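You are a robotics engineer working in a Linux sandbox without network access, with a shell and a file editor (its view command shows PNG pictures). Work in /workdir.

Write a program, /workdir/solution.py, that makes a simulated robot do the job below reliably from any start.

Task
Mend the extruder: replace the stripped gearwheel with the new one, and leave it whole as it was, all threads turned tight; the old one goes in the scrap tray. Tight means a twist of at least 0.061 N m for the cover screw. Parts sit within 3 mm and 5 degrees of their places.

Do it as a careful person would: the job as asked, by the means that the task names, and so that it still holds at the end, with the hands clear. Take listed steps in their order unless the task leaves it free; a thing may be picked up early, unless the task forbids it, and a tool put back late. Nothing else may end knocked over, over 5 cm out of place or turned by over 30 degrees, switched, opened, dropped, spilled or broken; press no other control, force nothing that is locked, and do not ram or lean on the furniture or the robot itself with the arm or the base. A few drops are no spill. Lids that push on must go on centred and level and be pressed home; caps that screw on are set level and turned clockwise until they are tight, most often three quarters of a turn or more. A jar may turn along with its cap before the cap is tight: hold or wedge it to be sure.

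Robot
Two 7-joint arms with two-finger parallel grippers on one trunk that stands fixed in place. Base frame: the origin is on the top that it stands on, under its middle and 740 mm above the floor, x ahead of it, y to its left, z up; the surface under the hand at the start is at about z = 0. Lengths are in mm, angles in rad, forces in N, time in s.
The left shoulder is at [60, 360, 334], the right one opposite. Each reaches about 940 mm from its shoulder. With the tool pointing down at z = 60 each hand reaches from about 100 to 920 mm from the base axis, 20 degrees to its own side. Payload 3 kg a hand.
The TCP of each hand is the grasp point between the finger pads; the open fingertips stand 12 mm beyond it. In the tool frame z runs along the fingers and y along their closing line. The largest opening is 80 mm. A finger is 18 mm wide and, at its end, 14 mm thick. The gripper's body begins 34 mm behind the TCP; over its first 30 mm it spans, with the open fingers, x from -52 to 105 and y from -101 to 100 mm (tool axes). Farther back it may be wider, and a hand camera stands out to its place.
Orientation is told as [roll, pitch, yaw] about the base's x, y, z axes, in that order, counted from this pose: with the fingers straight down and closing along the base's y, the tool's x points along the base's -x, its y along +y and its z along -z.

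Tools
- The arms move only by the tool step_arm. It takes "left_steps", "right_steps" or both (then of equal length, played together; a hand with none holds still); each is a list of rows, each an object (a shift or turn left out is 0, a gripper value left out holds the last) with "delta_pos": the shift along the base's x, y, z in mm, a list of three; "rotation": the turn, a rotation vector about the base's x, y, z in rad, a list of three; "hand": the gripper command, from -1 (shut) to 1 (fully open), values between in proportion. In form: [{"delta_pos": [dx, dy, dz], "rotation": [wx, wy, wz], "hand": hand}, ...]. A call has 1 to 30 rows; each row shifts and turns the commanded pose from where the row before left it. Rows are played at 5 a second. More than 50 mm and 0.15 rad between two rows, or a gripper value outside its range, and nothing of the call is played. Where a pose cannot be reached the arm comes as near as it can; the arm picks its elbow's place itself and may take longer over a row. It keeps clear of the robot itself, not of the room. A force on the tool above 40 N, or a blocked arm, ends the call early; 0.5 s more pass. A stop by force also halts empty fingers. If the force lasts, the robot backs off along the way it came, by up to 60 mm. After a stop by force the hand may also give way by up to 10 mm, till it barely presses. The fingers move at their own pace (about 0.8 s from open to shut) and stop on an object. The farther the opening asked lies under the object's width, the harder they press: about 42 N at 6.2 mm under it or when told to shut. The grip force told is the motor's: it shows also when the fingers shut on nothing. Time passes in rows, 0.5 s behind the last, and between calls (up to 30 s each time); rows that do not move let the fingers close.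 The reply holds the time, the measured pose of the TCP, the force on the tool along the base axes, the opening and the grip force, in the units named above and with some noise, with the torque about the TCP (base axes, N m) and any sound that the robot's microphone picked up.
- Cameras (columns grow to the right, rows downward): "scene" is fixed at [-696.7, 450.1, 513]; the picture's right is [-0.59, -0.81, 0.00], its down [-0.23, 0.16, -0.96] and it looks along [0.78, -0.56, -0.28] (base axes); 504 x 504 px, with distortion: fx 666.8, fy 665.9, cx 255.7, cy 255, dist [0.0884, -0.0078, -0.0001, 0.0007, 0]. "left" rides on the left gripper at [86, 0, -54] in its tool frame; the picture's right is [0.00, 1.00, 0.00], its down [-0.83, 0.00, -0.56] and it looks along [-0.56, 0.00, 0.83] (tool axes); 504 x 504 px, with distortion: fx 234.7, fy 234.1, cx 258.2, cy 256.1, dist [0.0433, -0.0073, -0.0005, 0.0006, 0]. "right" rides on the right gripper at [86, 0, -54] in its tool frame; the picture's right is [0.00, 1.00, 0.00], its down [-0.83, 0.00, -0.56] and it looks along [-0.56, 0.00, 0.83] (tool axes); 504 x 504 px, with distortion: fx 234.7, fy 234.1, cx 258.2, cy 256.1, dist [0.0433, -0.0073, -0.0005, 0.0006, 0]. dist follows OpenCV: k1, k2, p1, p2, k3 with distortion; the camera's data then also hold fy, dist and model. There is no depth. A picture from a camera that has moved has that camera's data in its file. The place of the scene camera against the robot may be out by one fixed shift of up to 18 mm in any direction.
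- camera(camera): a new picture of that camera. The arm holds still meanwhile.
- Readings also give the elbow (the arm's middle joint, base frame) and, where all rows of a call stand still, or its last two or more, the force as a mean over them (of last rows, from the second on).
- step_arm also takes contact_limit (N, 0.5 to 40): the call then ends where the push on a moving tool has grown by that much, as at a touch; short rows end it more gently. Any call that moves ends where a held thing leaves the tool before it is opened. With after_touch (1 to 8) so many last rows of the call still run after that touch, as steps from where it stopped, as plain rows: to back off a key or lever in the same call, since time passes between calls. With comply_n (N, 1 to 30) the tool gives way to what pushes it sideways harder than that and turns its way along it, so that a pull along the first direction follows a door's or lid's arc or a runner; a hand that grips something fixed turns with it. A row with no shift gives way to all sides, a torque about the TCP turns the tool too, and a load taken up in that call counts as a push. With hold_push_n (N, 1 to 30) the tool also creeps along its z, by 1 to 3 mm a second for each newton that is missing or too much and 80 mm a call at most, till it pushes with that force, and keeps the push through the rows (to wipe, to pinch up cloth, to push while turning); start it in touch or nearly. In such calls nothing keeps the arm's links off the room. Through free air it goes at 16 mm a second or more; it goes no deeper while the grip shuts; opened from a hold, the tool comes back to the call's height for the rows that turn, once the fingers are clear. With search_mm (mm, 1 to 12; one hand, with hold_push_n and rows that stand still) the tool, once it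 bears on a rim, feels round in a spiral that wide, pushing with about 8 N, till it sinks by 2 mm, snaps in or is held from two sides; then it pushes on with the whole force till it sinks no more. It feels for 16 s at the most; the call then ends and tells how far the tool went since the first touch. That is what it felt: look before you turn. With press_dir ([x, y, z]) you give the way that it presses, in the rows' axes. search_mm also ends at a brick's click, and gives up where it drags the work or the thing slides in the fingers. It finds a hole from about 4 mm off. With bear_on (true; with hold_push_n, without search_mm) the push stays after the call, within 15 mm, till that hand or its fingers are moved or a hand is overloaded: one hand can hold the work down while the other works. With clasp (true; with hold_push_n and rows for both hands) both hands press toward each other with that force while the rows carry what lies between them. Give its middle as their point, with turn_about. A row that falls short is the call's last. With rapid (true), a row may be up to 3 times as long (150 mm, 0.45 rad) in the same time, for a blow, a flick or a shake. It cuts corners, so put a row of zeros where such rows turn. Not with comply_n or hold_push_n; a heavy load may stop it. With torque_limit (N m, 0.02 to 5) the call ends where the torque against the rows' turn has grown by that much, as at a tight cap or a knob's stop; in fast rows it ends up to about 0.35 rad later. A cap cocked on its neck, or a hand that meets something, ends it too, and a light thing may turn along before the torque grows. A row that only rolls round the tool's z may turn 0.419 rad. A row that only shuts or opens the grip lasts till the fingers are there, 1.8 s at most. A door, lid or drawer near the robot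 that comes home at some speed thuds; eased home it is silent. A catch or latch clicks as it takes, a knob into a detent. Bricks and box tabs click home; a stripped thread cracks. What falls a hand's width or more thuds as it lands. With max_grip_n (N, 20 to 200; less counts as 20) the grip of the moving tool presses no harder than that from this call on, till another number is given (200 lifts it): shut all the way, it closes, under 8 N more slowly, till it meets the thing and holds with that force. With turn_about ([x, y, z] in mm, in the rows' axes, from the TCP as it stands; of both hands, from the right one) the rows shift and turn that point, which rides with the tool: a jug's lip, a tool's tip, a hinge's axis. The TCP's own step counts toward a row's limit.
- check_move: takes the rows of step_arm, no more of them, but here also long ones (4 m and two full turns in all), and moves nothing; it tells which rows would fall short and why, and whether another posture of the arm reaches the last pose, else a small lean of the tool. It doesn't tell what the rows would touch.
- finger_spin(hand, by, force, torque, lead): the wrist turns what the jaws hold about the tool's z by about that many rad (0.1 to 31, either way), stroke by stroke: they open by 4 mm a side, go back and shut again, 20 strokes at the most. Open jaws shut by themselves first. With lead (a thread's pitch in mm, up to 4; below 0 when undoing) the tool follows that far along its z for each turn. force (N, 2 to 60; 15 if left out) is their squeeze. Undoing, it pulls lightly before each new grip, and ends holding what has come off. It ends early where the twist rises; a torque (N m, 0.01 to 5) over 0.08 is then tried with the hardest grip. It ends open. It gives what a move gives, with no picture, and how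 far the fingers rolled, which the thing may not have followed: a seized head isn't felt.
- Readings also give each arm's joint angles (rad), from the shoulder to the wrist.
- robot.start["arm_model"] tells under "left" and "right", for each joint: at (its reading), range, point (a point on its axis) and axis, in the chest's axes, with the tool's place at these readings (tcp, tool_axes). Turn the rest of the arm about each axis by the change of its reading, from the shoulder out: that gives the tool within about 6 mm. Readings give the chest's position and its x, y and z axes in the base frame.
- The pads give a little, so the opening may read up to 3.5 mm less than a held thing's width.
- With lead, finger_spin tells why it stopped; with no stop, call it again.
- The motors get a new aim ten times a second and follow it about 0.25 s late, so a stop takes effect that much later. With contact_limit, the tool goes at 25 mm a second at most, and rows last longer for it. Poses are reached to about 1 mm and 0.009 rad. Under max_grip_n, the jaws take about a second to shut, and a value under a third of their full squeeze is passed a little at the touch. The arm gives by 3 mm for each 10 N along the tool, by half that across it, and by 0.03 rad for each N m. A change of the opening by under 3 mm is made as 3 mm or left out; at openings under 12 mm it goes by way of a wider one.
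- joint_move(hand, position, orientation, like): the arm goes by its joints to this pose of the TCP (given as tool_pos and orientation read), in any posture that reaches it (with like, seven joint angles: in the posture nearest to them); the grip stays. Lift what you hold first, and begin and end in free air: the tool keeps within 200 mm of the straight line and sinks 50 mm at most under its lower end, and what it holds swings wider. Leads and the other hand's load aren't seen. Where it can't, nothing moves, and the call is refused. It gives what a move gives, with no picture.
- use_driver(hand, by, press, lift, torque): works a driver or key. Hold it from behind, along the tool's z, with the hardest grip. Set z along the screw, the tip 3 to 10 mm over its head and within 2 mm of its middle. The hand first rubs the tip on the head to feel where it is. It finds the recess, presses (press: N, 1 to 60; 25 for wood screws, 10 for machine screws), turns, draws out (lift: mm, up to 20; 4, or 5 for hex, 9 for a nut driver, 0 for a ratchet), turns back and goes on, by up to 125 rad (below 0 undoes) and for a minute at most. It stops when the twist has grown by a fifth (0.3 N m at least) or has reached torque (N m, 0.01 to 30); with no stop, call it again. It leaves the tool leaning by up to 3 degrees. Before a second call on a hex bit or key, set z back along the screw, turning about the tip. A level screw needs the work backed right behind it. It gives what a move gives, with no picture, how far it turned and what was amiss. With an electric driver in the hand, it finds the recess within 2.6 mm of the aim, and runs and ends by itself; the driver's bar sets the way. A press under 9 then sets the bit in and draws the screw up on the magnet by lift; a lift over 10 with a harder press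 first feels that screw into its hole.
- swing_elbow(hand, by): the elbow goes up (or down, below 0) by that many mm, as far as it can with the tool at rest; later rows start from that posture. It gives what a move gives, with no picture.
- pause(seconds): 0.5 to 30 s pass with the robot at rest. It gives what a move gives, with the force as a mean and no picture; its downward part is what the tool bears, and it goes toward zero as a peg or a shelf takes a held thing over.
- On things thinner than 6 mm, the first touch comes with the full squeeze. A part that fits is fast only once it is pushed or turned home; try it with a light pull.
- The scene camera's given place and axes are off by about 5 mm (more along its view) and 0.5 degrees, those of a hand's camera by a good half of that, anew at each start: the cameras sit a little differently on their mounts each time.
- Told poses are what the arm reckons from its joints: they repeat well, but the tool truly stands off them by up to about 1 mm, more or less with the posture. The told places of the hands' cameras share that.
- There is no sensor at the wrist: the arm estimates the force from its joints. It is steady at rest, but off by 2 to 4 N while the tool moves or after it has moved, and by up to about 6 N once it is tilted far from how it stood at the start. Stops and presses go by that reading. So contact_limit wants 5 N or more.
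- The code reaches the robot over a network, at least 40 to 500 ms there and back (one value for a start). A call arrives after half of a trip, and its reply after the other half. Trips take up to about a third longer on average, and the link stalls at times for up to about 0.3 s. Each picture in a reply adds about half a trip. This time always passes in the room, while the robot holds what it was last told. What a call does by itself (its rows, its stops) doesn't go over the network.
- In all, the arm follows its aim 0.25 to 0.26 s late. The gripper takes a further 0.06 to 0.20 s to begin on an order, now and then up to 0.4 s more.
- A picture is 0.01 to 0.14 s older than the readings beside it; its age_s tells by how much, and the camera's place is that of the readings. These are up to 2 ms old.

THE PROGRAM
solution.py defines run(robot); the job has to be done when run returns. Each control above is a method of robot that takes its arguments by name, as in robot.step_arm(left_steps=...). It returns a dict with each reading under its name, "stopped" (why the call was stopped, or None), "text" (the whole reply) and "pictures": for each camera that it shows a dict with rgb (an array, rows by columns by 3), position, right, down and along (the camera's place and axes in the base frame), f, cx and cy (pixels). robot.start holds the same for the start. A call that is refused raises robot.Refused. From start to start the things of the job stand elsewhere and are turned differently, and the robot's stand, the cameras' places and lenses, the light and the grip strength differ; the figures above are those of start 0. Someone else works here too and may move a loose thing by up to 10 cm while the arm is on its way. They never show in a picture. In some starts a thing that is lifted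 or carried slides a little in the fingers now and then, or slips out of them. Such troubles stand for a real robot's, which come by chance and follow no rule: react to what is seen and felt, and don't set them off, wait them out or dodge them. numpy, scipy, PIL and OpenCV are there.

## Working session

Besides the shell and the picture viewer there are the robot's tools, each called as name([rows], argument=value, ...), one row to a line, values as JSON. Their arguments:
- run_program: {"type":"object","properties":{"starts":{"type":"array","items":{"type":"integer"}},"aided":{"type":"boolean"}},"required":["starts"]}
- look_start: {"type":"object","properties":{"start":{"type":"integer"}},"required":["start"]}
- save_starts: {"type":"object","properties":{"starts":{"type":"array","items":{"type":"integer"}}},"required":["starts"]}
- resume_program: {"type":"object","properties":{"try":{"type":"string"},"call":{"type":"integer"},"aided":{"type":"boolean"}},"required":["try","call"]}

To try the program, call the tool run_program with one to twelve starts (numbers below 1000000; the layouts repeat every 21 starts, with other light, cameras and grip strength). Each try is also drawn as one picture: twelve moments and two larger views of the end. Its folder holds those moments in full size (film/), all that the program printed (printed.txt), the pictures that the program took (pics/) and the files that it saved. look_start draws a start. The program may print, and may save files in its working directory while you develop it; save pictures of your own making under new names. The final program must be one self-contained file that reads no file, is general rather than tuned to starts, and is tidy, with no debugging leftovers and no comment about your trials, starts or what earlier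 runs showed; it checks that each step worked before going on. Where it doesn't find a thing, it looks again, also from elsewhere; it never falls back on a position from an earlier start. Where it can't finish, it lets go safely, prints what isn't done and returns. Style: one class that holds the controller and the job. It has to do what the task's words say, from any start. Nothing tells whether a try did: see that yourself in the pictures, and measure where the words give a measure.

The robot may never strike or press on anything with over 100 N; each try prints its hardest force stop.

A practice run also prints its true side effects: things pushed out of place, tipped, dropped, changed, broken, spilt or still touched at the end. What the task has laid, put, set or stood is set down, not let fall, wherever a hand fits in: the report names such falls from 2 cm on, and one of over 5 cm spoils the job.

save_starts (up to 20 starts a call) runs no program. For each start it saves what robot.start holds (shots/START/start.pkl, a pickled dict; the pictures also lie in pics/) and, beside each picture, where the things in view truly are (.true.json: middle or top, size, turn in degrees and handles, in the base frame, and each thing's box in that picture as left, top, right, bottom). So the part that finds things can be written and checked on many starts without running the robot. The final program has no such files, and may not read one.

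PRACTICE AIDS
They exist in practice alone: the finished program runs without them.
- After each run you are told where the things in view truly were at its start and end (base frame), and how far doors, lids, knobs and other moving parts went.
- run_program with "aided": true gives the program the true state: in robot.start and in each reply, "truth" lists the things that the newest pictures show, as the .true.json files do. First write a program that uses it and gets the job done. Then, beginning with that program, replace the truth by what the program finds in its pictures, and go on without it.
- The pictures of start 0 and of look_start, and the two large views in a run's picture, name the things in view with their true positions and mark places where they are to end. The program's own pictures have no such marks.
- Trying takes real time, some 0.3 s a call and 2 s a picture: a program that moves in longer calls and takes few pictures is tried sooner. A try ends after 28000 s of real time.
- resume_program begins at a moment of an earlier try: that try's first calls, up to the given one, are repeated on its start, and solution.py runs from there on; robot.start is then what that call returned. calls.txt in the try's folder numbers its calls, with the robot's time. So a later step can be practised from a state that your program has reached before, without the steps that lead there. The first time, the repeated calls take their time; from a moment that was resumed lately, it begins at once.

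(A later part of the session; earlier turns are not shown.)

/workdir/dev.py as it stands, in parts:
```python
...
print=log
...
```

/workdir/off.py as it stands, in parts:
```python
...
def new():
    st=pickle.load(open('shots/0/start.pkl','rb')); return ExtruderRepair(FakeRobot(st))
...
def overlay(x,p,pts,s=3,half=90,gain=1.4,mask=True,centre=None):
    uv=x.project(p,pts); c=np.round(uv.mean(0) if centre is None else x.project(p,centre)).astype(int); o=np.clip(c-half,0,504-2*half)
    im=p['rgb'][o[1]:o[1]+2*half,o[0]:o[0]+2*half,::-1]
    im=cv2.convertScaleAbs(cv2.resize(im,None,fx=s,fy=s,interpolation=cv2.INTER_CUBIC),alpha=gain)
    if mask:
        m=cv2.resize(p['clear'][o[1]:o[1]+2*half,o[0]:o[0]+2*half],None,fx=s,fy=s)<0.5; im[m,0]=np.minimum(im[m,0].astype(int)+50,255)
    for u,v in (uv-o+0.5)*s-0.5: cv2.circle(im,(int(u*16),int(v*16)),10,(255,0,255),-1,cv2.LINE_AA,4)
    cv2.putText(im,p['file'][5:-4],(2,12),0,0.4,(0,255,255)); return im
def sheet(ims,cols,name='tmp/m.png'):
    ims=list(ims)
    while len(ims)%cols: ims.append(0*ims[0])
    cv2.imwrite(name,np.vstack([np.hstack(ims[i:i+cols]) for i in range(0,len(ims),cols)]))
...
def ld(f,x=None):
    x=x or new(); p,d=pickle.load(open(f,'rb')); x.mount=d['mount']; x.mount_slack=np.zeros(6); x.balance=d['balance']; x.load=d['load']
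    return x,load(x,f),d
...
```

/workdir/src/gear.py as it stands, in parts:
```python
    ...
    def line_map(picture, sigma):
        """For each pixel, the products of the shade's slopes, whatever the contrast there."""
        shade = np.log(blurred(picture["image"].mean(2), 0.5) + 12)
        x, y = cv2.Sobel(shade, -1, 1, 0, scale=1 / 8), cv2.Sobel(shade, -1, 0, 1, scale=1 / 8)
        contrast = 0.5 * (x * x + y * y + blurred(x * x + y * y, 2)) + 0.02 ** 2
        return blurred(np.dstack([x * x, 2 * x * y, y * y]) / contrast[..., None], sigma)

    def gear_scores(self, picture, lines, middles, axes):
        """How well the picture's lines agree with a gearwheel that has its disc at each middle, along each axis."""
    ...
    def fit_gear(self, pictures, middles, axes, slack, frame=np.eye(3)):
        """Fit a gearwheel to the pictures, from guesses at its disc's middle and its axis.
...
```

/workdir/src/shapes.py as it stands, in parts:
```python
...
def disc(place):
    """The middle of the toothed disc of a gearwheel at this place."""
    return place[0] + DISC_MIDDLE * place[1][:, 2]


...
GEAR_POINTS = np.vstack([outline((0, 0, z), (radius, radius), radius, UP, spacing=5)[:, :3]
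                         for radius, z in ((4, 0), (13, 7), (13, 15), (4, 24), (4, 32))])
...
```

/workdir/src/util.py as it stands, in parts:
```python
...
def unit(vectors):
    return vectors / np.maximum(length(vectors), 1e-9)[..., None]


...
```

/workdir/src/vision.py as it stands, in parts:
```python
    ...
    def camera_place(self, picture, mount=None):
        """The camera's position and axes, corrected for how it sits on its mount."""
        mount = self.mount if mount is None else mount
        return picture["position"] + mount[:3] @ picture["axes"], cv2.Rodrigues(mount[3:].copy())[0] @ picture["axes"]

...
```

```bash
cd /workdir && ls *.py *.sh && cat src/plan.py && cat x2.py 2>/dev/null | head -60
```

```text
build.sh
cov.py
dev.py
dg.py
e1.py
e10.py
e11.py
e12.py
e13.py
e14.py
e15.py
e16.py
e17.py
e18.py
e19.py
e2.py
e20.py
e21.py
e22.py
e23.py
e24.py
e25.py
e26.py
e27.py
e28.py
e3.py
e4.py
e5.py
e6.py
e7.py
e8.py
e9.py
ed.py
hand.py
kin.py
lib0.py
lib1.py
man.py
mk.sh
mont.py
off.py
plot.py
solution.py
strip.py
t1.py
t10.py
t11.py
t12.py
t13.py
t14.py
t15.py
t16.py
t2.py
t3.py
t4.py
t5.py
t6.py
t7.py
t8.py
t9.py
tab.py
v.sh
x1.py
x2.py
x3.py
x4.py

    # ------------------------------------------------------------------ keeping clear

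    @staticmethod
    def arm_balls(poses):
        """Balls round the hand and wrist at each pose, and how much reach and wrist turn is left there."""
        frames = tool_frame(poses)
        along = frames[:, :, 2]
        span = poses[:, :3] - 207 * along - LEFT_SHOULDER
        elbow = 0.44 * span + np.sqrt(np.maximum(326 ** 2 - (0.44 * (length(span) - 80)) ** 2, 3600))[:, None] * UP
        inward = elbow - span
        inward = unit(inward - (inward * along).sum(1)[:, None] * along)
        wrist = LEFT_SHOULDER + span + 88 * inward
        across = 32 * np.cross(along, inward)
        balls = np.concatenate([HAND_BALLS[:, :3] @ frames.transpose(0, 2, 1) + poses[:, None, :3],
                                (wrist + across)[:, None], (wrist - across)[:, None]], 1)
        roll = np.arctan2((inward * frames[:, :, 1]).sum(1), (inward * frames[:, :, 0]).sum(1))
        upright_roll = poses[:, 3] - np.arctan2(span[:, 1], span[:, 0])
        roll = upright_roll + wrap(roll - upright_roll)
        spare = np.minimum(718 - length(wrist - LEFT_SHOULDER), 100 * np.minimum(1.9 - roll, roll + 3.6))
        return balls, np.r_[HAND_BALLS[:, 3], 61, 61], spare

    def robot_clearance(self, poses, shoulders=None):
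        """For each pose, the gap from the arm to the rest of the robot and to its own limits."""
        balls, radii, gap = self.arm_balls(poses)
        top = RIGHT_BASE + 334 * UP
        lobes = [turned(angle)[:, 1] for angle in shoulders or self.state["right_joint angles"][:1]]
        shoulder = [(segment_distance(balls, top + 62 * lobe, top - 79 * lobe) - 70 - radii).min(1) for lobe in lobes]
        posts = [(segment_distance(balls, foot, foot + height * UP) - radius - radii).min(1)
                 for foot, height, radius in ((RIGHT_BASE, 107, 101), (RIGHT_BASE, 334, 60), (0 * UP, 900, 45))]
        refusals = [length((poses - pose) * POSE_SCALE) - 10 for pose in self.refused]
        return np.min([gap, np.max(shoulder, 0), *posts, *refusals], 0)

    def clearance(self, poses, close_to=None, shoulders=None):
        """For each pose, the least gap round the arm, up to 30 mm.

        With close_to, the hand is at its work: what it holds does not count, and the fingers may come
        as close as they like to the bench and to the obstacles named.
        """
        poses = np.atleast_2d(poses)
        fingers = self.finger_points + [0, self.opening / 2, 0]
        load = self.load if close_to is None else NO_POINTS
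        points = np.vstack([self.body_points, fingers, fingers * [1, -1, 1], load])
        points = np.float32(points @ tool_frame(poses).transpose(0, 2, 1) + poses[:, None, :3])
        body = points[:, :len(self.body_points)]
        gap = np.min([self.robot_clearance(poses, shoulders), body[..., 2].min(1) - 4,
                      points[..., 2].min(1) + (0 if close_to is None else 30)], 0).clip(max=30)
        balls, radii, _ = self.arm_balls(poses)
        for name, (centre, axes, half, rounding) in self.obstacles.items():
            gaps = box_distance((balls - centre) @ axes, half) - rounding - radii
            gap = np.minimum(gap, gaps[:, WRIST_BALLS:].min(1))
            near = (gaps.min(1) < gap + 60) & (gap > -5)
            local = ((body if name in (close_to or ()) else points)[near] - np.float32(centre)) @ np.float32(axes)
            gap[near] = np.minimum(gap[near], box_distance(local, np.float32(half)).min(1) - rounding)
        return gap

    def gaps(self, points, names):
        """How far each point is from the nearest of these obstacles."""
        boxes = [box for name, box in self.obstacles.items() if name in names]
        gaps = [box_distance((points - centre) @ axes, half) - rounding for centre, axes, half, rounding in boxes]
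        return np.min(gaps, 0) if gaps else np.full(points.shape[:-1], np.inf)

    def route(self, goal):
        """Corners of a clear way from the hand to the goal, or None."""
        ends = np.array([self.aim, goal])
        at_ends = self.clearance(ends)

        def clear(start, end):
            poses = between(start, end, 7)
            wanted = np.minimum(0.8 * at_ends, at_ends) - 0.5 + 0.06 * length((poses[:, None] - ends) * POSE_SCALE)
            wanted = wanted.min(1).clip(max=14)
            return all((self.clearance(poses[i::4]) >= wanted[i::4]).all() for i in range(min(4, len(poses))))

        if clear(*ends):
            return [goal]
        for height in ends[:, 2].max() + np.r_[0:32:8, 32:200:25]:
            path = [self.aim, *(np.r_[end[:2], height, end[3:]] for end in ends), goal]
            if all(clear(a, b) for a, b in zip(path, path[1:])):
                return path[1:]
        path = self.winding_route(ends, clear)
        if path is None:
            return None
        corners, at = [], 0
        while at < len(path) - 1:
            at = next(i for i in range(len(path) - 1, at, -1) if i == at + 1 or clear(path[at], path[i]))
            corners.append(path[at])
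        return corners

    def winding_route(self, ends, clear):
        """Grow two trees of clear moves from the ends till they meet. Returns the poses on that way, or None."""
        def nearest(tree, pose):
            return min(tree, key=lambda branch: length((branch[-1] - pose) * POSE_SCALE))

        low, high = [0, -520, 60, -5.0, ends[:, 4].min() - 0.3], [420, 50, 380, 0.5, ends[:, 4].max() + 0.3]
        trees = [[[end]] for end in ends]  # a branch lists its poses from the root
        for attempt in range(1200):
            tree, other = trees[attempt % 2], trees[1 - attempt % 2]
            target = self.random.uniform(low, high)
            if attempt % 8 < 4:
                tip = tree[self.random.integers(len(tree))][-1]
                target = raised(tip, 15) + self.random.normal(0, 15, 5) / POSE_SCALE
            branch = nearest(tree, target)
            target = between(branch[-1], target, 60)[0]
            if clear(branch[-1], target):
                tree.append(branch + [target])
                twin = nearest(other, target)
                if clear(target, twin[-1]):
                    return (tree[-1] + twin[::-1])[::-1 if attempt % 2 else 1]
        return None

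    def paced(self, corners):
        """Poses for the rows along a way: short rows where there is little room, and a rest at the end."""
        poses = []
        for start, end in zip([self.aim, *corners], corners):
            fine = between(start, end, 3)
            longest = min(13, int(0.145 * len(fine) / max(length((end - start)[3:]), 1e-6)))
            strides = np.clip(self.clearance(fine) / 2, 2, longest).astype(int)
            at = -1
            while at < len(fine) - 1:
                at = min(at + strides[at + 1:at + 1 + longest].min(), len(fine) - 1)
                poses.append(fine[at])
        return poses + poses[-1:]

    def first_refused(self, poses):
        """The index of the first of these poses, taken in turn, that the arm would not get to, or None."""
        report = self.robot.check_move(left_steps=self.rows(poses)[0]).get("left hand would fall short")
        row = re.search(r"row (\d+)", report or "")
        return int(row.group(1)) - 1 if row else None

    def travel(self, goal, then=()):
        """Go to the goal round all obstacles, provided that the arm could go on through the poses in then."""
        self.turn_right_shoulder(np.array([goal, *then]))
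        for _ in range(4):
            corners = self.route(goal) if self.clearance(goal)[0] > 0 else None
            if corners is None:
                return False
            path = np.array([self.aim, *corners, *then])
            spacing = max(35, length(np.diff(path, axis=0) * POSE_SCALE).sum() / max(30 - len(path), 1))
            legs = [between(a, b, spacing) for a, b in zip(path, path[1:])]
            checked = np.vstack(legs)[:30]
            refused = self.first_refused(checked)
            if refused is not None:
                self.refused.append(checked[refused])
                if refused >= sum(len(leg) for leg in legs[:len(corners)]) - 1:
                    return False
                continue
            why = self.play(self.paced(corners))
            if why is None:
                self.settle()
                return True
            if self.lost_load():
                return False
            self.refused.append(between(self.aim, goal, 25)[0])
        return False

    def turn_right_shoulder(self, poses):
        """Turn the right arm's wide shoulder out of the way of the left arm at these poses."""
        def room(shoulders=None):
            return self.robot_clearance(poses, shoulders).clip(-5, 12).mean()

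        best = max(SHOULDER_ANGLES, key=lambda angle: room([angle]))
        if room([best]) > room() + 0.7:
            if self.robot_clearance(self.aim[None], [best])[0] < 15 or not self.park_right_arm(best):
                corners = self.route(np.r_[OPEN_AIR, self.aim[3:]])
                if corners and self.play(self.paced(corners)) is None:
                    self.park_right_arm(best)

    def approach(self, poses, costs, rise=0.0, close_to=None, later=None):
        """Go to rise mm above the best of these poses that there is room for. Returns that pose, or None.

        later holds, for each pose, one at the extruder that the hand will have to take afterwards.
        """
        gaps = self.clearance(poses, close_to, SHOULDER_ANGLES)
        for height in (0, rise) if later is not None else ():
            gaps = np.minimum(gaps, self.clearance(raised(later, height), ON_COVER, SHOULDER_ANGLES))
        for height, near in ((rise / 2, close_to), (rise, None)) if rise else ():
            fit = gaps > 1.5
            gaps[fit] = np.minimum(gaps[fit], self.clearance(raised(poses[fit], height), near, SHOULDER_ANGLES))
        scores = np.where(gaps > 1.5, 6 * np.log(gaps.clip(1, 16)) - costs, -np.inf)
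        for pose in self.failed:
            scores -= 8 * (length((poses - pose) * POSE_SCALE) < 50)
        for _ in range(8):
            best = poses[scores.argmax()]
            if scores.max() == -np.inf or self.lost_load():
                break
            then = [best] if rise else []
            if later is not None and length((later[scores.argmax()] - best) * POSE_SCALE) < 70:
                then.append(later[scores.argmax()])
            if self.travel(raised(best, rise), then):
                return best
            scores[length((poses - best) * POSE_SCALE) < 25] = -np.inf
            scores += 0.12 * self.robot_clearance(poses, SHOULDER_ANGLES).clip(max=30)
        return None
def run(robot):
    x=ExtruderRepair(Spy(robot)); rs=np.random.default_rng(int(robot.start['pictures']['left']['f']*100)); out=[]
    global log
    say=log; log=lambda *a:None
    try:
        lift = (450 - x.state["right_tool_pos"][2]) / 6
        x.call("step_arm", right_steps=[{"delta_pos": [0, 0, lift]}] * 6)
        x.move(np.r_[x.aim[:2], 380, x.aim[3:]]); x.opening=37
        for sh in rs.permutation([0.4,0.0,0.8,-0.4])[:3]:
            x.move(np.r_[270,-60,300,x.aim[3],0]); x.park_right_arm(sh)
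            yaws=np.array([0.3,-0.8,-1.9,-3.0,-4.1])+rs.uniform(-.3,.3)
            for yaw in (yaws if x.aim[3]>-2 else yaws[::-1]):
                why=x.move(np.r_[235,-160,260,yaw,0],step=18)
                say(sh,yaw,why,x.state['left_elbow'],x.state['left_joint angles'])
                G=rs.uniform([-70,-330,20,yaw-1.0,-0.5],[190,0,170,yaw+1.0,0.85],(3000,5))
                G=G[x.robot_clearance(G)>-8]; n=0
                for g in G:
                    P=x.aim+(g-x.aim)*np.arange(1,31)[:,None]/30
                    if x.robot_clearance(P).min()<-12: continue
                    rep=robot.check_move(left_steps=x.rows(P)[0]).get("left hand would fall short")
                    out.append((x.state['right_joint angles'],x.state['left_joint angles'],x.aim.copy(),g,rep)); n+=1
                    if n>=45: break
    except Exception: say(traceback.format_exc())
    pickle.dump(out,open('probe.pkl','wb')); say('END',len(out))
```

```bash
cd /workdir && cat dev.py && cat src/survey.py && ls runs/048_start209 | head -30
```

```text
import builtins, pickle, traceback, time, inspect
_LOG=open('log.txt','w')
np.set_printoptions(suppress=True,precision=2,linewidth=200)
def log(*a): builtins.print(*a,file=_LOG,flush=True)
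print=log
SHORT={'gearwheel':'new','extruder body':'body','extruder cover':'cov','cover screw':'scr','stripped gearwheel':'old','scrap tray':'tray','red hex driver':'drv'}
def fmt(v):
    if isinstance(v,tuple) and len(v)==2 and getattr(v[1],'shape',0)==(3,3):
        e=np.degrees(Rotation.from_matrix(v[1]).as_euler('xyz')); return f'<{np.round(v[0],1).tolist()} {np.round(e,1).tolist()}>'.replace(', ',',')
    if isinstance(v,(tuple,list)): return '('+' '.join(fmt(u) for u in v[:8])+')'
    if isinstance(v,dict): return f"pic{v.get('n','')}"
    if isinstance(v,np.ndarray): return str(np.round(v,2).tolist()).replace(', ',',') if v.size<13 else f'a{v.shape}'
    if isinstance(v,float): return f'{v:.2f}'
    return str(v)[:60]
class Spy:
    def __init__(s,robot): s._r=robot; s.start=robot.start; s.Refused=robot.Refused; s.n=0; s.truth=[]; s.t=0
    def __getattr__(s,name):
        def f(**k):
            s.n+=1
            rep=getattr(s._r,name)(**k)
            s.truth=rep.get('truth') or s.truth; s.t=rep.get('t',s.t)
            odd={a:b for a,b in rep.items() if b and not a.startswith(('left_','right_','chest','left joints','right joints')) and a not in('t','text','pictures','truth','arm_model','taken','stops so far','head pan, tilt') and not (name=='check_move' and 'short' not in a)}
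            odd={a:b for a,b in odd.items() if not a.startswith('stopped in')}
            if odd: log(f'    ! call {s.n} t={s.t} {name}',str(odd).replace('the force on the tool changed by as much as was asked','touch').replace("; the commanded pose now lies on the row's line, as far along as the tool got",'')[:200],*([rep['left_tool_pos'],rep['left_contact_force']] if 'left_tool_pos' in rep else []))
            if name=='joint_move': log(f'    joint_move t={s.t}',rep['right_joint angles'][:3])
            return rep
        return f
class Dev(ExtruderRepair):
    depth=0; pics=0; seen={}
    def picture(self):
        p=super().picture(); self.pics+=1; p['n']=self.pics
        tag=[f.function for f in inspect.stack()[1:9] if f.function not in('w','<listcomp>','look_at','picture','<genexpr>')][0]
        T=self.robot.truth; out=[]
        for t in T:
            if t['name'] in SHORT:
                k=SHORT[t['name']]; d=f"{[int(v) for v in t['centre']]}y{t['yaw']:.0f}t{t['tilt']}".replace(' ','')
                if k=="scr": k+=str(sum(u["name"]==t["name"] and (u["centre"][0]+2*u["centre"][1]<t["centre"][0]+2*t["centre"][1]) for u in T))
                if self.seen.get(k)!=d: out.append(k[:3]+d)
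                self.seen[k]=d
        log('  '*self.depth+f'pic{self.pics} call {self.robot.n} t={self.robot.t} {fmt(self.measured())} w={self.width}',*out)
        d={k:v for k,v in self.state.items() if k not in('pictures','text')}; d.update(truth=T,mount=self.mount,held=self.held,load=self.load,extruder=self.extruder,balance=self.balance,yaw=self.measured()[3])
        pickle.dump(({k:v for k,v in p.items() if k not in('image','clear','past load')},d),open(f'p{self.pics:03d}_{tag}.pkl','wb'))
        p['truth']=T
        return p
    def grip(self,opening):
        if opening and 4<self.width<10: _LOG.write(f"[{self.width} {self.state['left_torque'][2]}]")
        return super().grip(opening)
def trace(name,args=True,enter=False):
    f=getattr(Dev,name)
    def w(self,*a,**k):
        if enter: log('  '*self.depth+f'> {name} call {self.robot.n} t={self.robot.t}',fmt(a) if args and a else '')
        self.depth+=1; t0=time.process_time()
        try: r=f(self,*a,**k)
        finally: self.depth-=1
        dt=time.process_time()-t0
        if not enter or r is not None: log('  '*self.depth+name,fmt(a) if args and not enter else '','=',fmt(r),f'cpu {dt:.0f}' if dt>3 else '')
        return r
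    setattr(Dev,name,w)
for n in 'approach search fit hold gear_spots fit_gear brownness screw_lifts sight_held_gear'.split(): trace(n,False)
for n in 'lower see_held_cover load_weight see_held_gear'.split(): trace(n)
for n in 'find_cover pick_up_cover seat_cover see_cover withdraw find_extruder take_off_cover scrap_old_gear fit_new_gear put_on_cover tighten_screws turn_screw grip_cover lift_off_cover survey shift_extruder grip_gear insert_gear feel_home find_gear set_aside put_in_tray'.split():
    if hasattr(Dev,n): trace(n,n in('turn_screw','find_gear','shift_extruder'),True)
_ns=Dev.note_surroundings
def quiet(self):
    global log
    l=log; log=lambda *a:None
    try: _ns(self)
    finally: log=l
    log('  '*self.depth+'around',*[k[:3]+fmt(v[0][:2]) for k,v in self.obstacles.items() if k in('red driver','leaflet','tray')])
Dev.note_surroundings=quiet
def run(robot):
    x=Dev(Spy(robot))
    try: x.run()
    except Exception: log(traceback.format_exc())
    log('mount',x.mount*[1,1,1,57.3,57.3,57.3]); log('END',x.robot.n,x.robot.t)

    # ------------------------------------------------------------------ finding things on the bench

    def search(self, pictures, shape, height, slack=FLAT, last_seen=None):
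        """The place at this height where the shape's edges fit best, not too far from last_seen, or None."""
        maps, shown = self.bench_maps(pictures, lambda image: tint(image, shape.colour), height + shape.top)
        mask = ((maps > 0.2) | ~shown).all(0) & shown.any(0)
        best, best_seen = None, 0.5
        for contour in cv2.findContours(np.uint8(mask), cv2.RETR_EXTERNAL, cv2.CHAIN_APPROX_SIMPLE)[0]:
            corners = cv2.boxPoints(cv2.minAreaRect(BENCH[contour[:, 0, 1], contour[:, 0, 0]].astype(np.float32)))
            long, short = sorted(np.diff(corners[:3], axis=0), key=length, reverse=True)
            if not (0.55 < length(long) / shape.size[0] < 1.7 and 0.25 < length(short) / shape.size[1] < 2):
                continue
            if last_seen is not None and length(corners.mean(0) - last_seen[:2]) > STRAY:
                continue
            guess = np.r_[corners.mean(0), height], turned(np.arctan2(long[1], long[0]))
            place, seen = self.fit_either_way(pictures, shape.edges, guess, slack)
            if np.sort(seen)[-2:].mean() > best_seen:
                best, best_seen = place, np.sort(seen)[-2:].mean()
        return best

    def find_driver(self, pictures, colour):
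        """The x and y of an upright driver with a handle of this colour, or None."""
        layers = []
        for height in (90, 105, 120, 135):
            maps, shown = self.bench_maps(pictures, lambda image: np.float32(tint(image, colour) > 0.55), height)
            narrow = np.array([blurred(layer, 2.5) - 0.8 * blurred(layer, 10) for layer in maps])
            layers.append(np.where(shown, narrow, 1).min(0) * (shown.sum(0) > 1))
        edges = DRIVER.copy()
        edges[:, 6:9] = np.sign(edges[:, 6:7]) * colour
        for guess in peaks(np.min(layers, 0) + np.mean(layers, 0), 0.5, 4):
            place, seen = self.fit(pictures, edges, (np.r_[guess, DRIVER_TOP], np.eye(3)), [6, 6, 2, 0, 0, 0], 6)
            if np.sort(seen)[-2:].mean() > 0.5:
                return place[0][:2]
        return None

    def find_leaflet(self, pictures):
        """The middle and the heading of the long, white edge on which the leaflet stands, or None."""
        maps, shown = self.bench_maps(pictures, lambda image: np.log(image.min(2) + 10), 2.0)
        smooth = np.array([cv2.blur(layer, (3, 3)) for layer in maps])
        steps = np.clip(np.roll(smooth, -2, 1) - np.roll(smooth, 2, 1), -0.3, 0.3)
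        steps = np.float32(mean_where(steps, np.roll(shown, -4, 1) & np.roll(shown, 4, 1)))
        whiter = np.clip(np.roll(smooth, -4, 1) - np.roll(smooth, 9, 1), -0.3, 0.3)
        steps += mean_where(whiter, np.roll(shown, -6, 1) & np.roll(shown, 11, 1))
        best, best_score = None, 0.2
        for yaw in np.arange(-0.6, 0.6, 0.01):
            points = BENCH[200, 220] + (BENCH[120:280] - BENCH[200, 220]) @ turned(yaw)[:2, :2].T
            score = cv2.blur(on_map(steps, points), (210, 1), borderType=cv2.BORDER_CONSTANT)
            if score.max() > best_score:
                best, best_score = (points.reshape(-1, 2)[score.argmax()], yaw), score.max()
        return best

    def roundness(self, pictures):
        """A map of how much each spot of the bench looks like the middle of a gearwheel."""
        score = np.zeros(BENCH.shape[:2])
        for height in (15.0, 23.0):
            maps, shown = self.bench_maps(pictures, log_shade, height)
            offsets = grid(np.arange(-9, 10), np.arange(-9, 10)).reshape(19, 19, 2)
            rim = np.exp(-0.5 * ((length(offsets) - 6.3) / 0.8) ** 2)
            twice = np.exp(2j * np.arctan2(offsets[..., 0], offsets[..., 1])) * rim / rim.sum()
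            rounds = []
            for layer in maps:
                slope = cv2.Sobel(layer, -1, 1, 0) + 1j * cv2.Sobel(layer, -1, 0, 1)
                lines = slope ** 2 / (np.abs(slope) ** 2 + 0.3 ** 2)
                rounds.append(cv2.filter2D(lines.real, -1, twice.real) + cv2.filter2D(lines.imag, -1, twice.imag))
            inside = np.array([blurred(mask, 4) > 0.97 for mask in shown])
            score = np.maximum(score, (np.array(rounds) * inside).sum(0) / (inside.sum(0) + 0.5))
        return score

    def changes(self, before, after):
        """A map of how much each spot of the bench has changed between two sets of pictures from the same poses."""
        def detail(image):
            return blurred(log_shade(image), 0.8) - blurred(log_shade(image), 6)

        old, shown = self.bench_maps(before, detail, DISC_MIDDLE)
        new, also_shown = self.bench_maps(after, detail, DISC_MIDDLE)
        differences = np.log([blurred(np.abs(a - b), 3) + 0.01 for a, b in zip(old, new)])
        shown = shown[:len(differences)] & also_shown[:len(differences)]
        return np.exp(mean_where(differences, shown)) * (shown.sum(0) > 1)

    def bare_bench(self, pictures):
        """A map of how far each spot is from the nearest edge or colour, in mm."""
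        shades, shown = self.bench_maps(pictures, lambda image: np.log(blurred(image.mean(2), 1) + 15), 1.0)
        slopes = np.array([np.hypot(cv2.Sobel(layer, -1, 1, 0), cv2.Sobel(layer, -1, 0, 1)) for layer in shades])
        colours, _ = self.bench_maps(pictures, lambda image: colourfulness(image, 1), 1.0)
        bare = ((slopes < 0.2) & (colours < 0.25) & shown).sum(0) >= np.maximum(shown.sum(0) - 1, 2)
        return 2 * cv2.distanceTransform(np.uint8(cv2.medianBlur(np.uint8(bare), 3)), cv2.DIST_L2, 3)
calls.txt
film
film.png
log.txt
p001_survey.pkl
p002_survey.pkl
p003_survey.pkl
p004_find_extruder.pkl
p005_find_extruder.pkl
p006_find_extruder.pkl
p007_find_extruder.pkl
p008_find_extruder.pkl
p009_confirm.pkl
p010_see_screws.pkl
p011_confirm.pkl
p012_see_screws.pkl
p013_survey.pkl
p014_survey.pkl
p015_survey.pkl
p016_confirm.pkl
p017_see_held_cover.pkl
p018_see_held_cover.pkl
p019_look_for.pkl
p020_see_gear.pkl
p021_see_gear.pkl
p022_see_gear.pkl
p023_see_gear.pkl
p024_grip_gear.pkl
p025_sight_held_gear.pkl
p026_confirm.pkl
```

```bash
cd /workdir && cat x4.py x1.py | head -120; cat > e30.py <<'EOF'
exec(open('off.py').read())
x,p,d=ld('runs/048_start209/p039_see_gear.pkl')
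print([t for t in p['truth'] if 'gear' in t['name']])
EOF
python3 e30.py; nproc; ls runs | wc -l; du -sh runs
```

```text
# harness: truth of the screw after each stroke
def grip2(self,opening):
    w=self.width; tq=self.state['left_torque'][2]; F=self.state['left_contact_force']; z=self.measured()[2]; yaw=self.measured()[3]
    r=ExtruderRepair.grip(self,opening)
    if opening==SCREW_OPENING and 4<w<10:
        T=self.robot.camera(camera='left')['truth']
        S=[t for t in T if t['name']=='cover screw']; S.sort(key=lambda t:length(np.array(t['centre'][:2])-self.measured()[:2]))
        B=[t for t in T if t['name']=='extruder cover']
        log('STROKE w',w,'tq',tq,'F',F,'z %.1f aim %.1f yaw %.0f'%(z,self.aim[2],np.degrees(yaw)),[(s['centre'],s['yaw'],s['foot_top_z']) for s in S[:1]],[b['yaw'] for b in B])
    elif not opening: log('  grip z %.1f aim %.1f yaw %.0f w %.1f'%(self.measured()[2],self.aim[2],np.degrees(self.measured()[3]),r))
    return r
Dev.grip=grip2
def run(robot):
    global PULL
    x=Dev(Spy(robot))
    try:
        x.prepare()
        for i in (0,1):
            PULL=-0.5 if i==0 else 2.0
            x.turn_screw(i,7.9)
        x.lifts[:]=SCREW_TRAVEL
        x.turn_screw(0,2.4)
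    except Exception: log(traceback.format_exc())
class Drop(Dev):
    frac=None
    def play(self,poses,**o):
        if self.frac is not None and self.held is not None and inspect.stack()[1].function=='travel':
            k=max(1,int(self.frac*len(poses))); self.frac=None
            super().play(poses[:k])
            self.call('step_arm',left_steps=[{'hand':(self.width+8)/40-1},{},{}]); self.call('step_arm',left_steps=[{'hand':-1}])
            log('DROP from',self.aim,self.width); self.picture()
            return 'slipped'
        return super().play(poses,**o)
def run(robot):
    x=Drop(Spy(robot)); rs=np.random.default_rng(int(abs(robot.start['left_tool_pos'][1])*10+robot.start['left_gripper_width']*10))
    try:
        x.prepare(); x.undo_screws(); x.survey(); x.first_overviews=x.overviews
        x.note_gear(NEW,(np.r_[x.gear_spots(None)[0][:2],0],np.eye(3))); x.lift_off_cover()
        for n in range(6):
            x.frac=rs.uniform(0.05,0.9); log('DROP planned',x.frac)
            x.lay_cover_aside()
            x.see_open_extruder(OPEN_EXTRUDER)
            for _ in range(3):
                if x.pick_up_cover(x.extruder) and x.approach(x.poses_to_set(x.extruder[0],heading(x.extruder[1])),0,28,ON_COVER) is not None: break
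                x.lay_cover_aside()
    except Exception: log(traceback.format_exc())
    log('END',x.robot.n,x.robot.t)
[{'name': 'gearwheel', 'centre': [101.0, -184.0, 13.0], 'size': [26.0, 26.0, 31.0], 'yaw': 45.0, 'tilt': 90, 'foot_top_z': [-5.0, 31.0]}]
2
156
6.0G	runs
```

```bash
cd /workdir && cat > e30.py <<'EOF'
exec(open('off.py').read())
x=new()
ax=np.array([0.707,-0.707,0]); mid=np.array([101,-184,13.])-5*ax
P={}
for n in (35,39,41,42,51,53,55,56,57,58):
    f=glob.glob(f'runs/048_start209/p{n:03d}_*.pkl')[0]; x,p,d=ld(f,x); P[n]=p
place,s=x.fit_gear(list(P.values()),mid,ax,[1.5,1.5,2,.12,.12,.12]); print(disc(place),place[1][:,2],s)
for n,p in P.items():
    print(n,[x.gear_scores(p,x.line_map(p,sg),disc(place)[None],place[1][:,2][None]).round(2) for sg in (2,1.3,.8,.5)], x.fit_gear([p],disc(place),place[1][:,2],[1,1,1,.05,.05,.05])[1].round(2), np.round(unit(x.camera_place(p)[0]-disc(place))@place[1][:,2],2))
sheet([overlay(x,p,GEAR_POINTS@place[1].T+place[0],s=4,half=45,gain=1.0) for p in P.values()],4)
EOF
python3 e30.py
```

```text
[  97.59 -180.28   13.12] [ 0.7  -0.71  0.01] 0.7309741236163643
35 [array([0.28]), array([0.39]), array([0.48]), array([0.52])] 0.7 0.17
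39 [array([0.42]), array([0.56]), array([0.67]), array([0.73])] 0.99 0.11
41 [array([0.23]), array([0.26]), array([0.3]), array([0.38])] 0.52 0.11
42 [array([0.33]), array([0.48]), array([0.71]), array([0.91])] 1.05 -0.43
51 [array([0.58]), array([0.87]), array([1.17]), array([1.38])] 1.84 0.67
53 [array([0.39]), array([0.56]), array([0.73]), array([0.86])] 1.12 -0.21
55 [array([0.3]), array([0.34]), array([0.4]), array([0.51])] 0.64 0.0
56 [array([0.31]), array([0.46]), array([0.66]), array([0.82])] 0.89 -0.14
57 [array([0.09]), array([0.19]), array([0.35]), array([0.52])] 0.77 -0.37
58 [array([0.21]), array([0.31]), array([0.5]), array([0.67])] 0.82 -0.54
```

View /workdir/tmp/m.png

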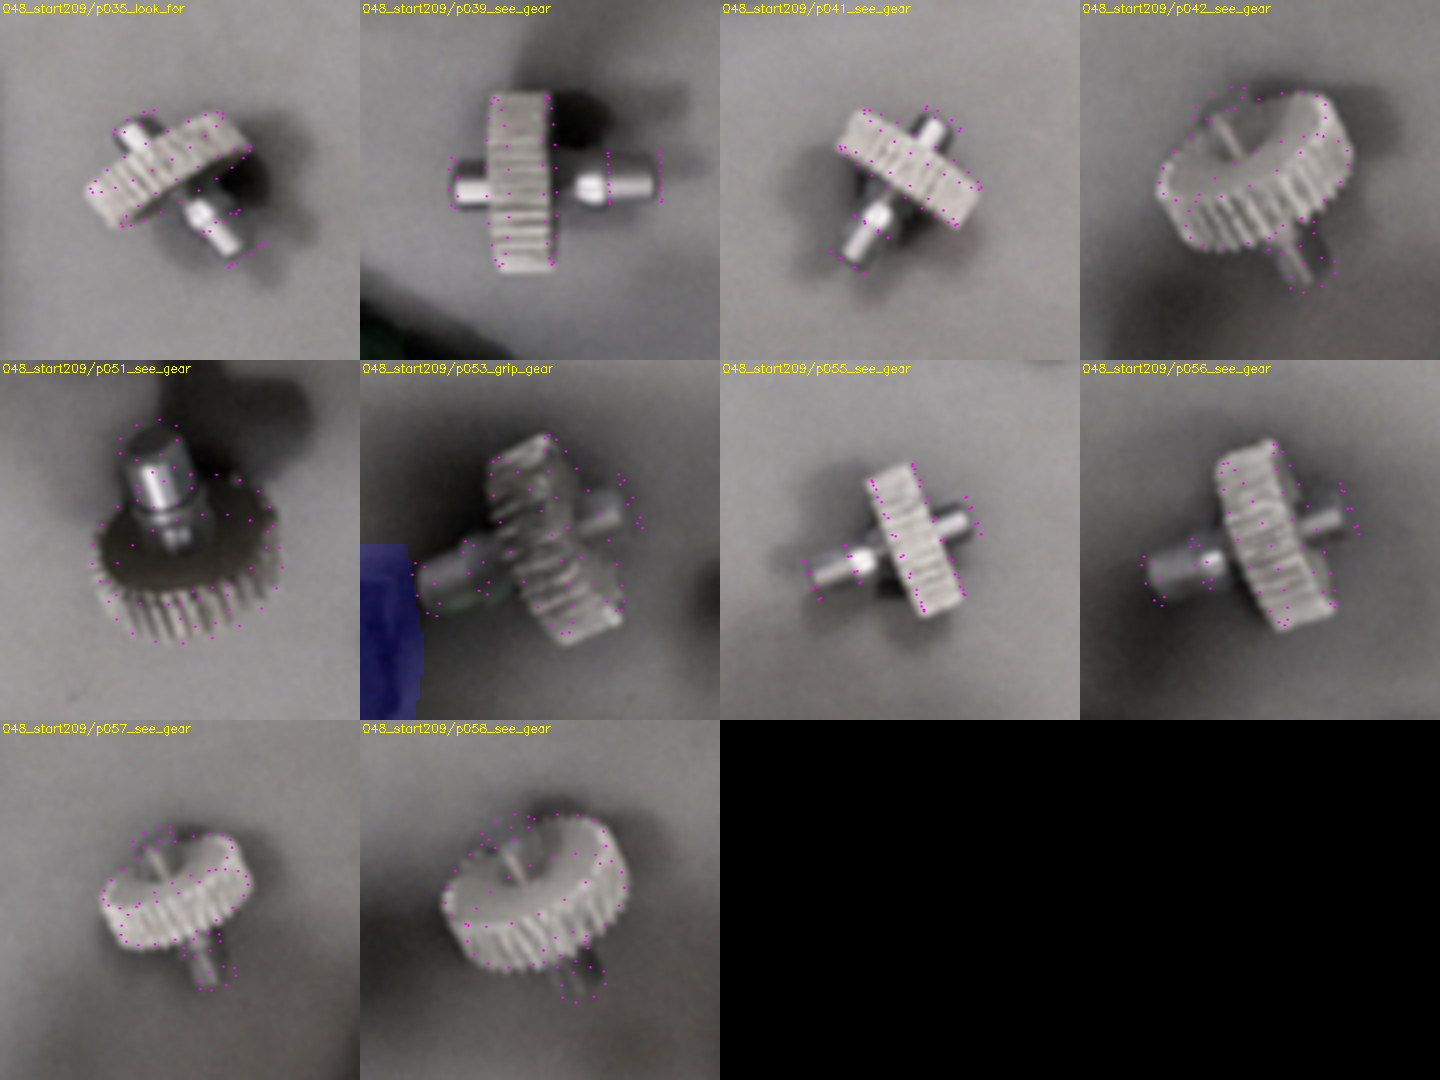

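```bash
cd /workdir && for f in runs/*/log.txt; do n=$(grep -c 'held thing left' $f); if [ $n -gt 0 ]; then echo "$f $n $(grep -o 'new\[[^ ]*t[1-9][0-9]*\|old\[[^ ]*t[1-9][0-9]*' $f | awk -F't' '$NF>15' | tr '\n' ' ' | cut -c1-200) | $(grep -o 'mended\|Stopped, as[^.]*' $f)"; fi; done; ls runs/*/log.txt | wc -l; ls runs | tr '\n' ' '
```

```text
runs/013_start27/log.txt 1  | 
runs/014_start6/log.txt 1  | 
runs/027_start1/log.txt 1  | 
runs/033_start56/log.txt 1  | Stopped, as the cover could not be picked up
runs/037_start61/log.txt 1  | mended
runs/037_start63/log.txt 1  | Stopped, as the cover could not be picked up
runs/048_start209/log.txt 1 new[101,-184,13]y45t90  | Stopped, as the new gearwheel did not go in
121
002_start1 003_start6 004_start6 005_start6 006_start6 007_start6 008_start21 008_start23 008_start24 008_start26 008_start28 008_start30 008_start34 008_start35 008_start36 008_start37 008_start38 008_start40 009_start2 010_start6 011_start6 012_start27 012_start48 012_start6 012_start69 013_start27 013_start48 013_start6 013_start69 014_start6 015_start6 016_start6 017_start6 018_start6 019_start6 020_start6 021_start6 022_start6 023_start25 023_start26 023_start27 023_start29 023_start31 023_start32 023_start33 023_start39 024_start6 025_start6 026_start1 026_start21 026_start23 026_start6 027_start1 027_start21 027_start28 027_start6 028_start1 028_start2 028_start21 028_start6 029_start1 029_start2 029_start21 030_start13 030_start17 030_start2 030_start9 031_start19 031_start3 031_start7 031_start8 032_start42 032_start45 032_start46 032_start47 033_start49 033_start50 033_start52 033_start53 033_start54 033_start56 033_start57 033_start66 034_start50 035_start24 035_start3 035_start45 035_start66 036_start50 036_start54 036_start56 036_start60 037_start44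 037_start51 037_start58 037_start61 037_start63 037_start68 037_start73 037_start87 038_start44 038_start58 038_start63 038_start73 039_start64 039_start65 039_start67 039_start70 040_start71 040_start72 040_start74 040_start75 040_start76 040_start77 040_start78 040_start86 041_start107 041_start108 041_start79 041_start80 041_start81 041_start82 041_start84 041_start85 041_start88 041_start89 041_start90 041_start91 042_start107 042_start108 042_start85 042_start92 043_start128 043_start93 044_start108 044_start93 045_start108 045_start93 046_start149 046_start93 046_start94 046_start95 047_start209 047_start210 047_start211 047_start212 047_start213 047_start214 047_start215 047_start216 047_start217 047_start218 047_start219 047_start220 048_start20 048_start209 
```

```bash
cd /workdir && for f in runs/*/log.txt; do o=$(grep -o 'new\[[^ ]*t[1-9][0-9]*\|old\[[^ ]*t[1-9][0-9]*' $f | awk -F't' '$NF>15' | wc -l); if [ $o -gt 0 ]; then echo "$f $o $(ls $(dirname $f)/p*.pkl 2>/dev/null | wc -l)"; fi; done; cat src/motion.py src/vision.py
```

```text
runs/023_start27/log.txt 3 0
runs/028_start6/log.txt 12 89
runs/031_start19/log.txt 2 72
runs/031_start8/log.txt 5 72
runs/033_start52/log.txt 6 84
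runs/033_start66/log.txt 1 97
runs/037_start44/log.txt 2 67
runs/037_start51/log.txt 5 69
runs/041_start85/log.txt 14 145
runs/048_start209/log.txt 1 144

    # ------------------------------------------------------------------ the arms

    def call(self, name, **arguments):
        reply = getattr(self.robot, name)(**arguments)
        if "left_tool_pos" in reply:
            self.state = reply
        return reply

    @property
    def width(self):
        return self.state["left_gripper_width"]

    def measured(self):
        """The hand's pose as read, with the yaw counted on from the commanded one."""
        _, tilt, yaw = self.state["left_orientation"]
        return np.array([*self.state["left_tool_pos"], self.aim[3] + wrap(yaw - self.aim[3]), tilt])

    def measured_frame(self):
        return Rotation.from_euler("xyz", self.state["left_orientation"]).as_matrix() @ FINGERS_DOWN

    def rows(self, poses):
        """One row for each pose, from the commanded one on, and the poses as they will be commanded."""
        rows, aims = [], []
        pose, frame = self.aim, self.aim_frame
        for wanted in poses:
            shift = np.round(wanted[:3] - pose[:3], 1)  # the arm takes tenths of a mm
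            turn = Rotation.from_matrix(tool_frame(wanted) @ frame.T).as_rotvec()
            pose, frame = np.r_[pose[:3] + shift, wanted[3:]], tool_frame(wanted)
            rows.append({"delta_pos": shift.tolist(), "rotation": turn.tolist()})
            aims.append(pose)
        return rows, np.array(aims)

    def play(self, poses, **options):
        """Go through the poses, a row each. Returns None, or why the move ended early."""
        for first in range(0, len(poses), 30):
            rows, aims = self.rows(poses[first:first + 30])
            reply = self.call("step_arm", left_steps=rows, **options)
            why = reply["stopped"] or next((key for key in reply if "out of reach" in key), None)
            if why is None:
                self.aim, self.aim_frame = aims[-1], tool_frame(aims[-1])
                continue
            line = np.vstack([between(a, b, 0.1) for a, b in zip([self.aim, *aims], aims)])
            off = line - self.measured()
            off[:, 3] = wrap(off[:, 3])
            self.aim = line[length(off * POSE_SCALE).argmin()]
            self.aim_frame = tool_frame(self.aim)
            if "row's line" not in why:
                self.aim, self.aim_frame = self.measured(), self.measured_frame()
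            return why
        return None

    def move(self, goal, step=15, **options):
        """Go straight to the pose."""
        return self.play(between(self.aim, goal, step), **options)

    def settle(self):
        """After a move through free air: follow any drift of the arm's own aim from the one reckoned here."""
        self.aim = self.aim + 0.4 * (self.measured() - self.aim) * [1, 1, 1, 0, 0]

    def grip(self, opening):
        self.call("step_arm", left_steps=[{"hand": opening / 40 - 1}])
        self.opening, self.last_opening = opening or self.width + 2, opening or self.last_opening
        return self.width

    def set_opening(self, opening):
        """Set the empty fingers to this opening; if they meet something on the way, do it higher up."""
        before = self.opening
        for _ in range(3):
            if self.grip(opening) < opening + 3:
                return
            self.grip(before)
            self.move(raised(self.aim, 20), step=7)
        raise RuntimeError("something stays between the fingers")

    def park_right_arm(self, shoulder):
        """Stretch the right arm out to its side, high up, with its first joint at this angle."""
        model = self.robot.start["arm_model"]["right"]
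        joints = [shoulder, -0.3, -1.57 - shoulder, 1.6, 0.0, 1.4, -0.8]
        tcp, axes = np.array(model["tcp"]), np.array(model["tool_axes"]).T
        for i in reversed(range(7)):
            turn = Rotation.from_rotvec(unit(np.array(model["axis"][i])) * (joints[i] - model["at"][i])).as_matrix()
            tcp, axes = model["point"][i] + turn @ (tcp - model["point"][i]), turn @ axes
        try:
            self.call("joint_move", hand="right", position=(tcp + self.robot.start["chest position"]).tolist(),
                      orientation=Rotation.from_matrix(axes @ FINGERS_DOWN).as_euler("xyz").tolist(), like=joints)
        except self.robot.Refused:
            return False
        self.aim, self.aim_frame = self.measured(), self.measured_frame()
        return True

    # ------------------------------------------------------------------ seeing

    def picture(self):
        picture = dict(self.robot.camera(camera="left")["pictures"]["left"])
        picture["axes"] = np.array([picture["right"], picture["down"], picture["along"]])
        picture["hand"] = (np.array(self.state["left_tool_pos"]), self.measured_frame())
        picture["width"] = self.width
        self.develop(picture)
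        return picture

    def develop(self, picture):
        """Add the colour-balanced image, and a mask of what the hand itself does not hide."""
        rgb = picture["rgb"].astype(np.float32)
        if self.balance is None:
            grey = rgb[(rgb.min(2) > 0.7 * rgb.max(2)) & (rgb.max(2) < 240)].mean(0)
            self.balance = grey.mean() / grey
        picture["image"] = rgb * self.balance
        picture["clear"] = np.ones(rgb.shape[:2], np.float32)
        tcp, frame = picture["hand"]
        for box in FINGER_BOXES + [(-25, 25, -40, 102, -50, -34)]:
            corners = grid(*np.reshape(box, (3, 2))) + [0, picture["width"] / 2, 0]
            for side in ([1, 1, 1], [1, -1, 1]):
                hull = cv2.convexHull(self.project(picture, corners * side @ frame.T + tcp).round().astype(np.int32))
                cv2.fillConvexPoly(picture["clear"], hull, 0)
        picture["clear"] = cv2.erode(picture["clear"], np.ones((5, 5)), borderValue=0)

    def past_load(self, picture):
        """The picture without the part that the held thing hides."""
        tcp, frame = picture["hand"]
        clear = picture["clear"].copy()
        if len(self.load):
            hull = cv2.convexHull(self.project(picture, self.load @ frame.T + tcp).round().astype(np.int32))
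            cv2.fillConvexPoly(clear, hull, 0)
        return {**picture, "clear": cv2.erode(clear, np.ones((5, 5)))}

    def camera_place(self, picture, mount=None):
        """The camera's position and axes, corrected for how it sits on its mount."""
        mount = self.mount if mount is None else mount
        return picture["position"] + mount[:3] @ picture["axes"], cv2.Rodrigues(mount[3:].copy())[0] @ picture["axes"]

    def project(self, picture, points, mount=None):
        position, axes = self.camera_place(picture, mount)
        local = (points - position) @ axes.T
        depth = np.maximum(local[..., 2], 0.3 * length(local) + 1e-6)
        x, y = local[..., 0] / depth, local[..., 1] / depth
        k1, k2, p1, p2, k3 = picture.get("dist", np.zeros(5))
        r2 = np.minimum(x * x + y * y, 3)
        gain = 1 + r2 * (k1 + r2 * (k2 + r2 * k3))
        u = x * gain + 2 * p1 * x * y + p2 * (r2 + 2 * x * x)
        v = y * gain + 2 * p2 * x * y + p1 * (r2 + 2 * y * y)
        return np.stack([picture["cx"] + picture["f"] * u, picture["cy"] + picture.get("fy", picture["f"]) * v], -1)

    def bench_maps(self, pictures, shade, height):
        """What each picture shows on a level plane over the bench, and where it shows anything."""
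        points = np.dstack([BENCH, np.full(BENCH.shape[:2], height)])
        pixels = [self.project(picture, points) for picture in pictures]
        return (np.array([sample(shade(picture["image"]), at) for picture, at in zip(pictures, pixels)]),
                np.array([sample(picture["clear"], at) > 0.9 for picture, at in zip(pictures, pixels)]))

    def find_edges(self, picture, edges, points, axes, reach):
        """Where each edge point shows, within reach pixels: the pixel, the normal in the picture, and a weight."""
        pixels, normals = self.project(picture, points), edges[:, 3:6] @ axes.T
        across = self.project(picture, points + 0.3 * normals) - pixels
        along = unit(self.project(picture, points + 0.3 * np.cross(normals, axes[:, 2])) - pixels)
        across = unit(across - (across * along).sum(1)[:, None] * along)
        steps = np.arange(-reach - 1, reach + 1.01, 0.5)
        line = pixels[:, None] + steps[:, None] * across[:, None]
        profile = sum(sample(picture["image"], line + side * along[:, None]) for side in (-0.8, 0, 0.8)) / 3
        profile = (profile * edges[:, None, 6:9]).sum(-1) * 70 / (profile.mean((1, 2))[:, None] + 15)
        fall = np.maximum(profile[:, :-4] - profile[:, 4:], 0) * (sample(picture["clear"], line).min(1) > 0.5)[:, None]
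        steps = steps[2:-2]
        peak = steps[(fall * np.exp(-0.5 * (steps / (1.2 * reach)) ** 2)).argmax(1)]
        near = (np.abs(steps - peak[:, None]) < 1.6) * fall
        near = np.maximum(near - 0.5 * near.max(1, keepdims=True), 0) + 1e-9
        found = pixels + across * ((near * steps).sum(1) / near.sum(1))[:, None]
        facing = (edges[:, 3:5] * unit((self.camera_place(picture)[0] - points) @ axes[:, :2])).sum(1)
        in_view = sample(picture["clear"], pixels[:, None])[:, 0] > 0.5
        shown = in_view & (edges[:, 9] < facing) & (facing < edges[:, 10])
        return found, across, shown * np.clip((2 * near.max(1) - 4) / 10, 0, 1), shown

    def fit(self, pictures, edges, place, slack=FLAT, reach=8, calibrate=False):
        """Fit a shape's edges to the pictures, from a guess at its place.

        slack tells how far the guess may be off, as a shift and a turn along its own axes.
        Returns the place, and for each picture the share of the edges that were seen.
        """
        slack = np.r_[slack, self.mount_slack]
        mount = self.mount

        def posed(change):
            change = change * slack
            origin, axes = place[0] + place[1] @ change[:3], place[1] @ cv2.Rodrigues(change[3:6].copy())[0]
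            return edges[:, :3] @ axes.T + origin, origin, axes, mount + change[6:]

        def misses(change):
            points, _, _, trial_mount = posed(change)
            return [((self.project(picture, points, trial_mount) - pixels) * across).sum(1)
                    for picture, (pixels, across, _, _) in zip(pictures, found)]

        change = np.zeros(len(slack))
        for pixels_off in [reach] * 2 + [r for r in (6, 4, 3) if r < reach] + [2, 2]:
            points, _, axes, self.mount = posed(change)
            found = [self.find_edges(picture, edges, points, axes, pixels_off) for picture in pictures]
            weights = np.concatenate([weight for _, _, weight, _ in found])
            for _ in range(3):
                miss = np.concatenate(misses(change))
                slopes = np.stack([(np.concatenate(misses(change + 1e-3 * step)) - miss) / 1e-3 if free else 0 * miss
                                   for step, free in zip(np.eye(len(slack)), slack)], 1)
                weighed = slopes.T * weights / (1 + (miss / (0.25 * pixels_off)) ** 2)
                change = change - np.linalg.solve(weighed @ slopes + np.eye(len(slack)), weighed @ miss + change)
        _, origin, axes, self.mount = posed(change)
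        seen = [((np.abs(miss) < 0.9) * weight).sum() / max(shown.sum(), 40)
                for miss, (_, _, weight, shown) in zip(misses(change), found)]
        self.mount = self.mount if calibrate else mount
        return (origin, axes), np.array(seen)

    def fit_either_way(self, pictures, edges, place, slack=FLAT, reach=10):
        """The better of the fits from this place and from half a turn on."""
        return max((self.fit(pictures, edges, (place[0], place[1] @ turned(yaw)), slack, reach) for yaw in (0, np.pi)),
                   key=lambda fit: fit[1].sum())

    def confirm(self, edges, place):
        """Where a thing is by one picture from here, or None if it is not about where it was noted."""
        found, seen = self.fit([self.past_load(self.picture())], edges, place, reach=9)
        return found if seen[0] > (0.25 if length(found[0] - place[0]) < 1.5 else 0.45) else None

    def screw_lifts(self, pictures, place):
        """How far each screw stands above its seat in the cover, by where the far rim of its head shows."""
        lifts = np.arange(-1, 9, 0.1)
        scores = 0
        for picture in pictures:
            green = tint(picture["image"], GREEN)
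            tops = (SCREWS[:, None] + lifts[:, None] * UP) @ place[1].T + place[0]
            away = place[0] - self.camera_place(picture)[0]
            arc = turned(np.arctan2(away[1], away[0]) + np.linspace(-1, 1, 9))[:, :, 0]
            inside, outside = (sample(green, self.project(picture, tops.reshape(-1, 1, 3) + radius * arc))
                               for radius in (3.8, 5.0))
            scores = scores + (outside - inside).mean(1).reshape(2, -1)
        return lifts[scores.argmax(1)]
```

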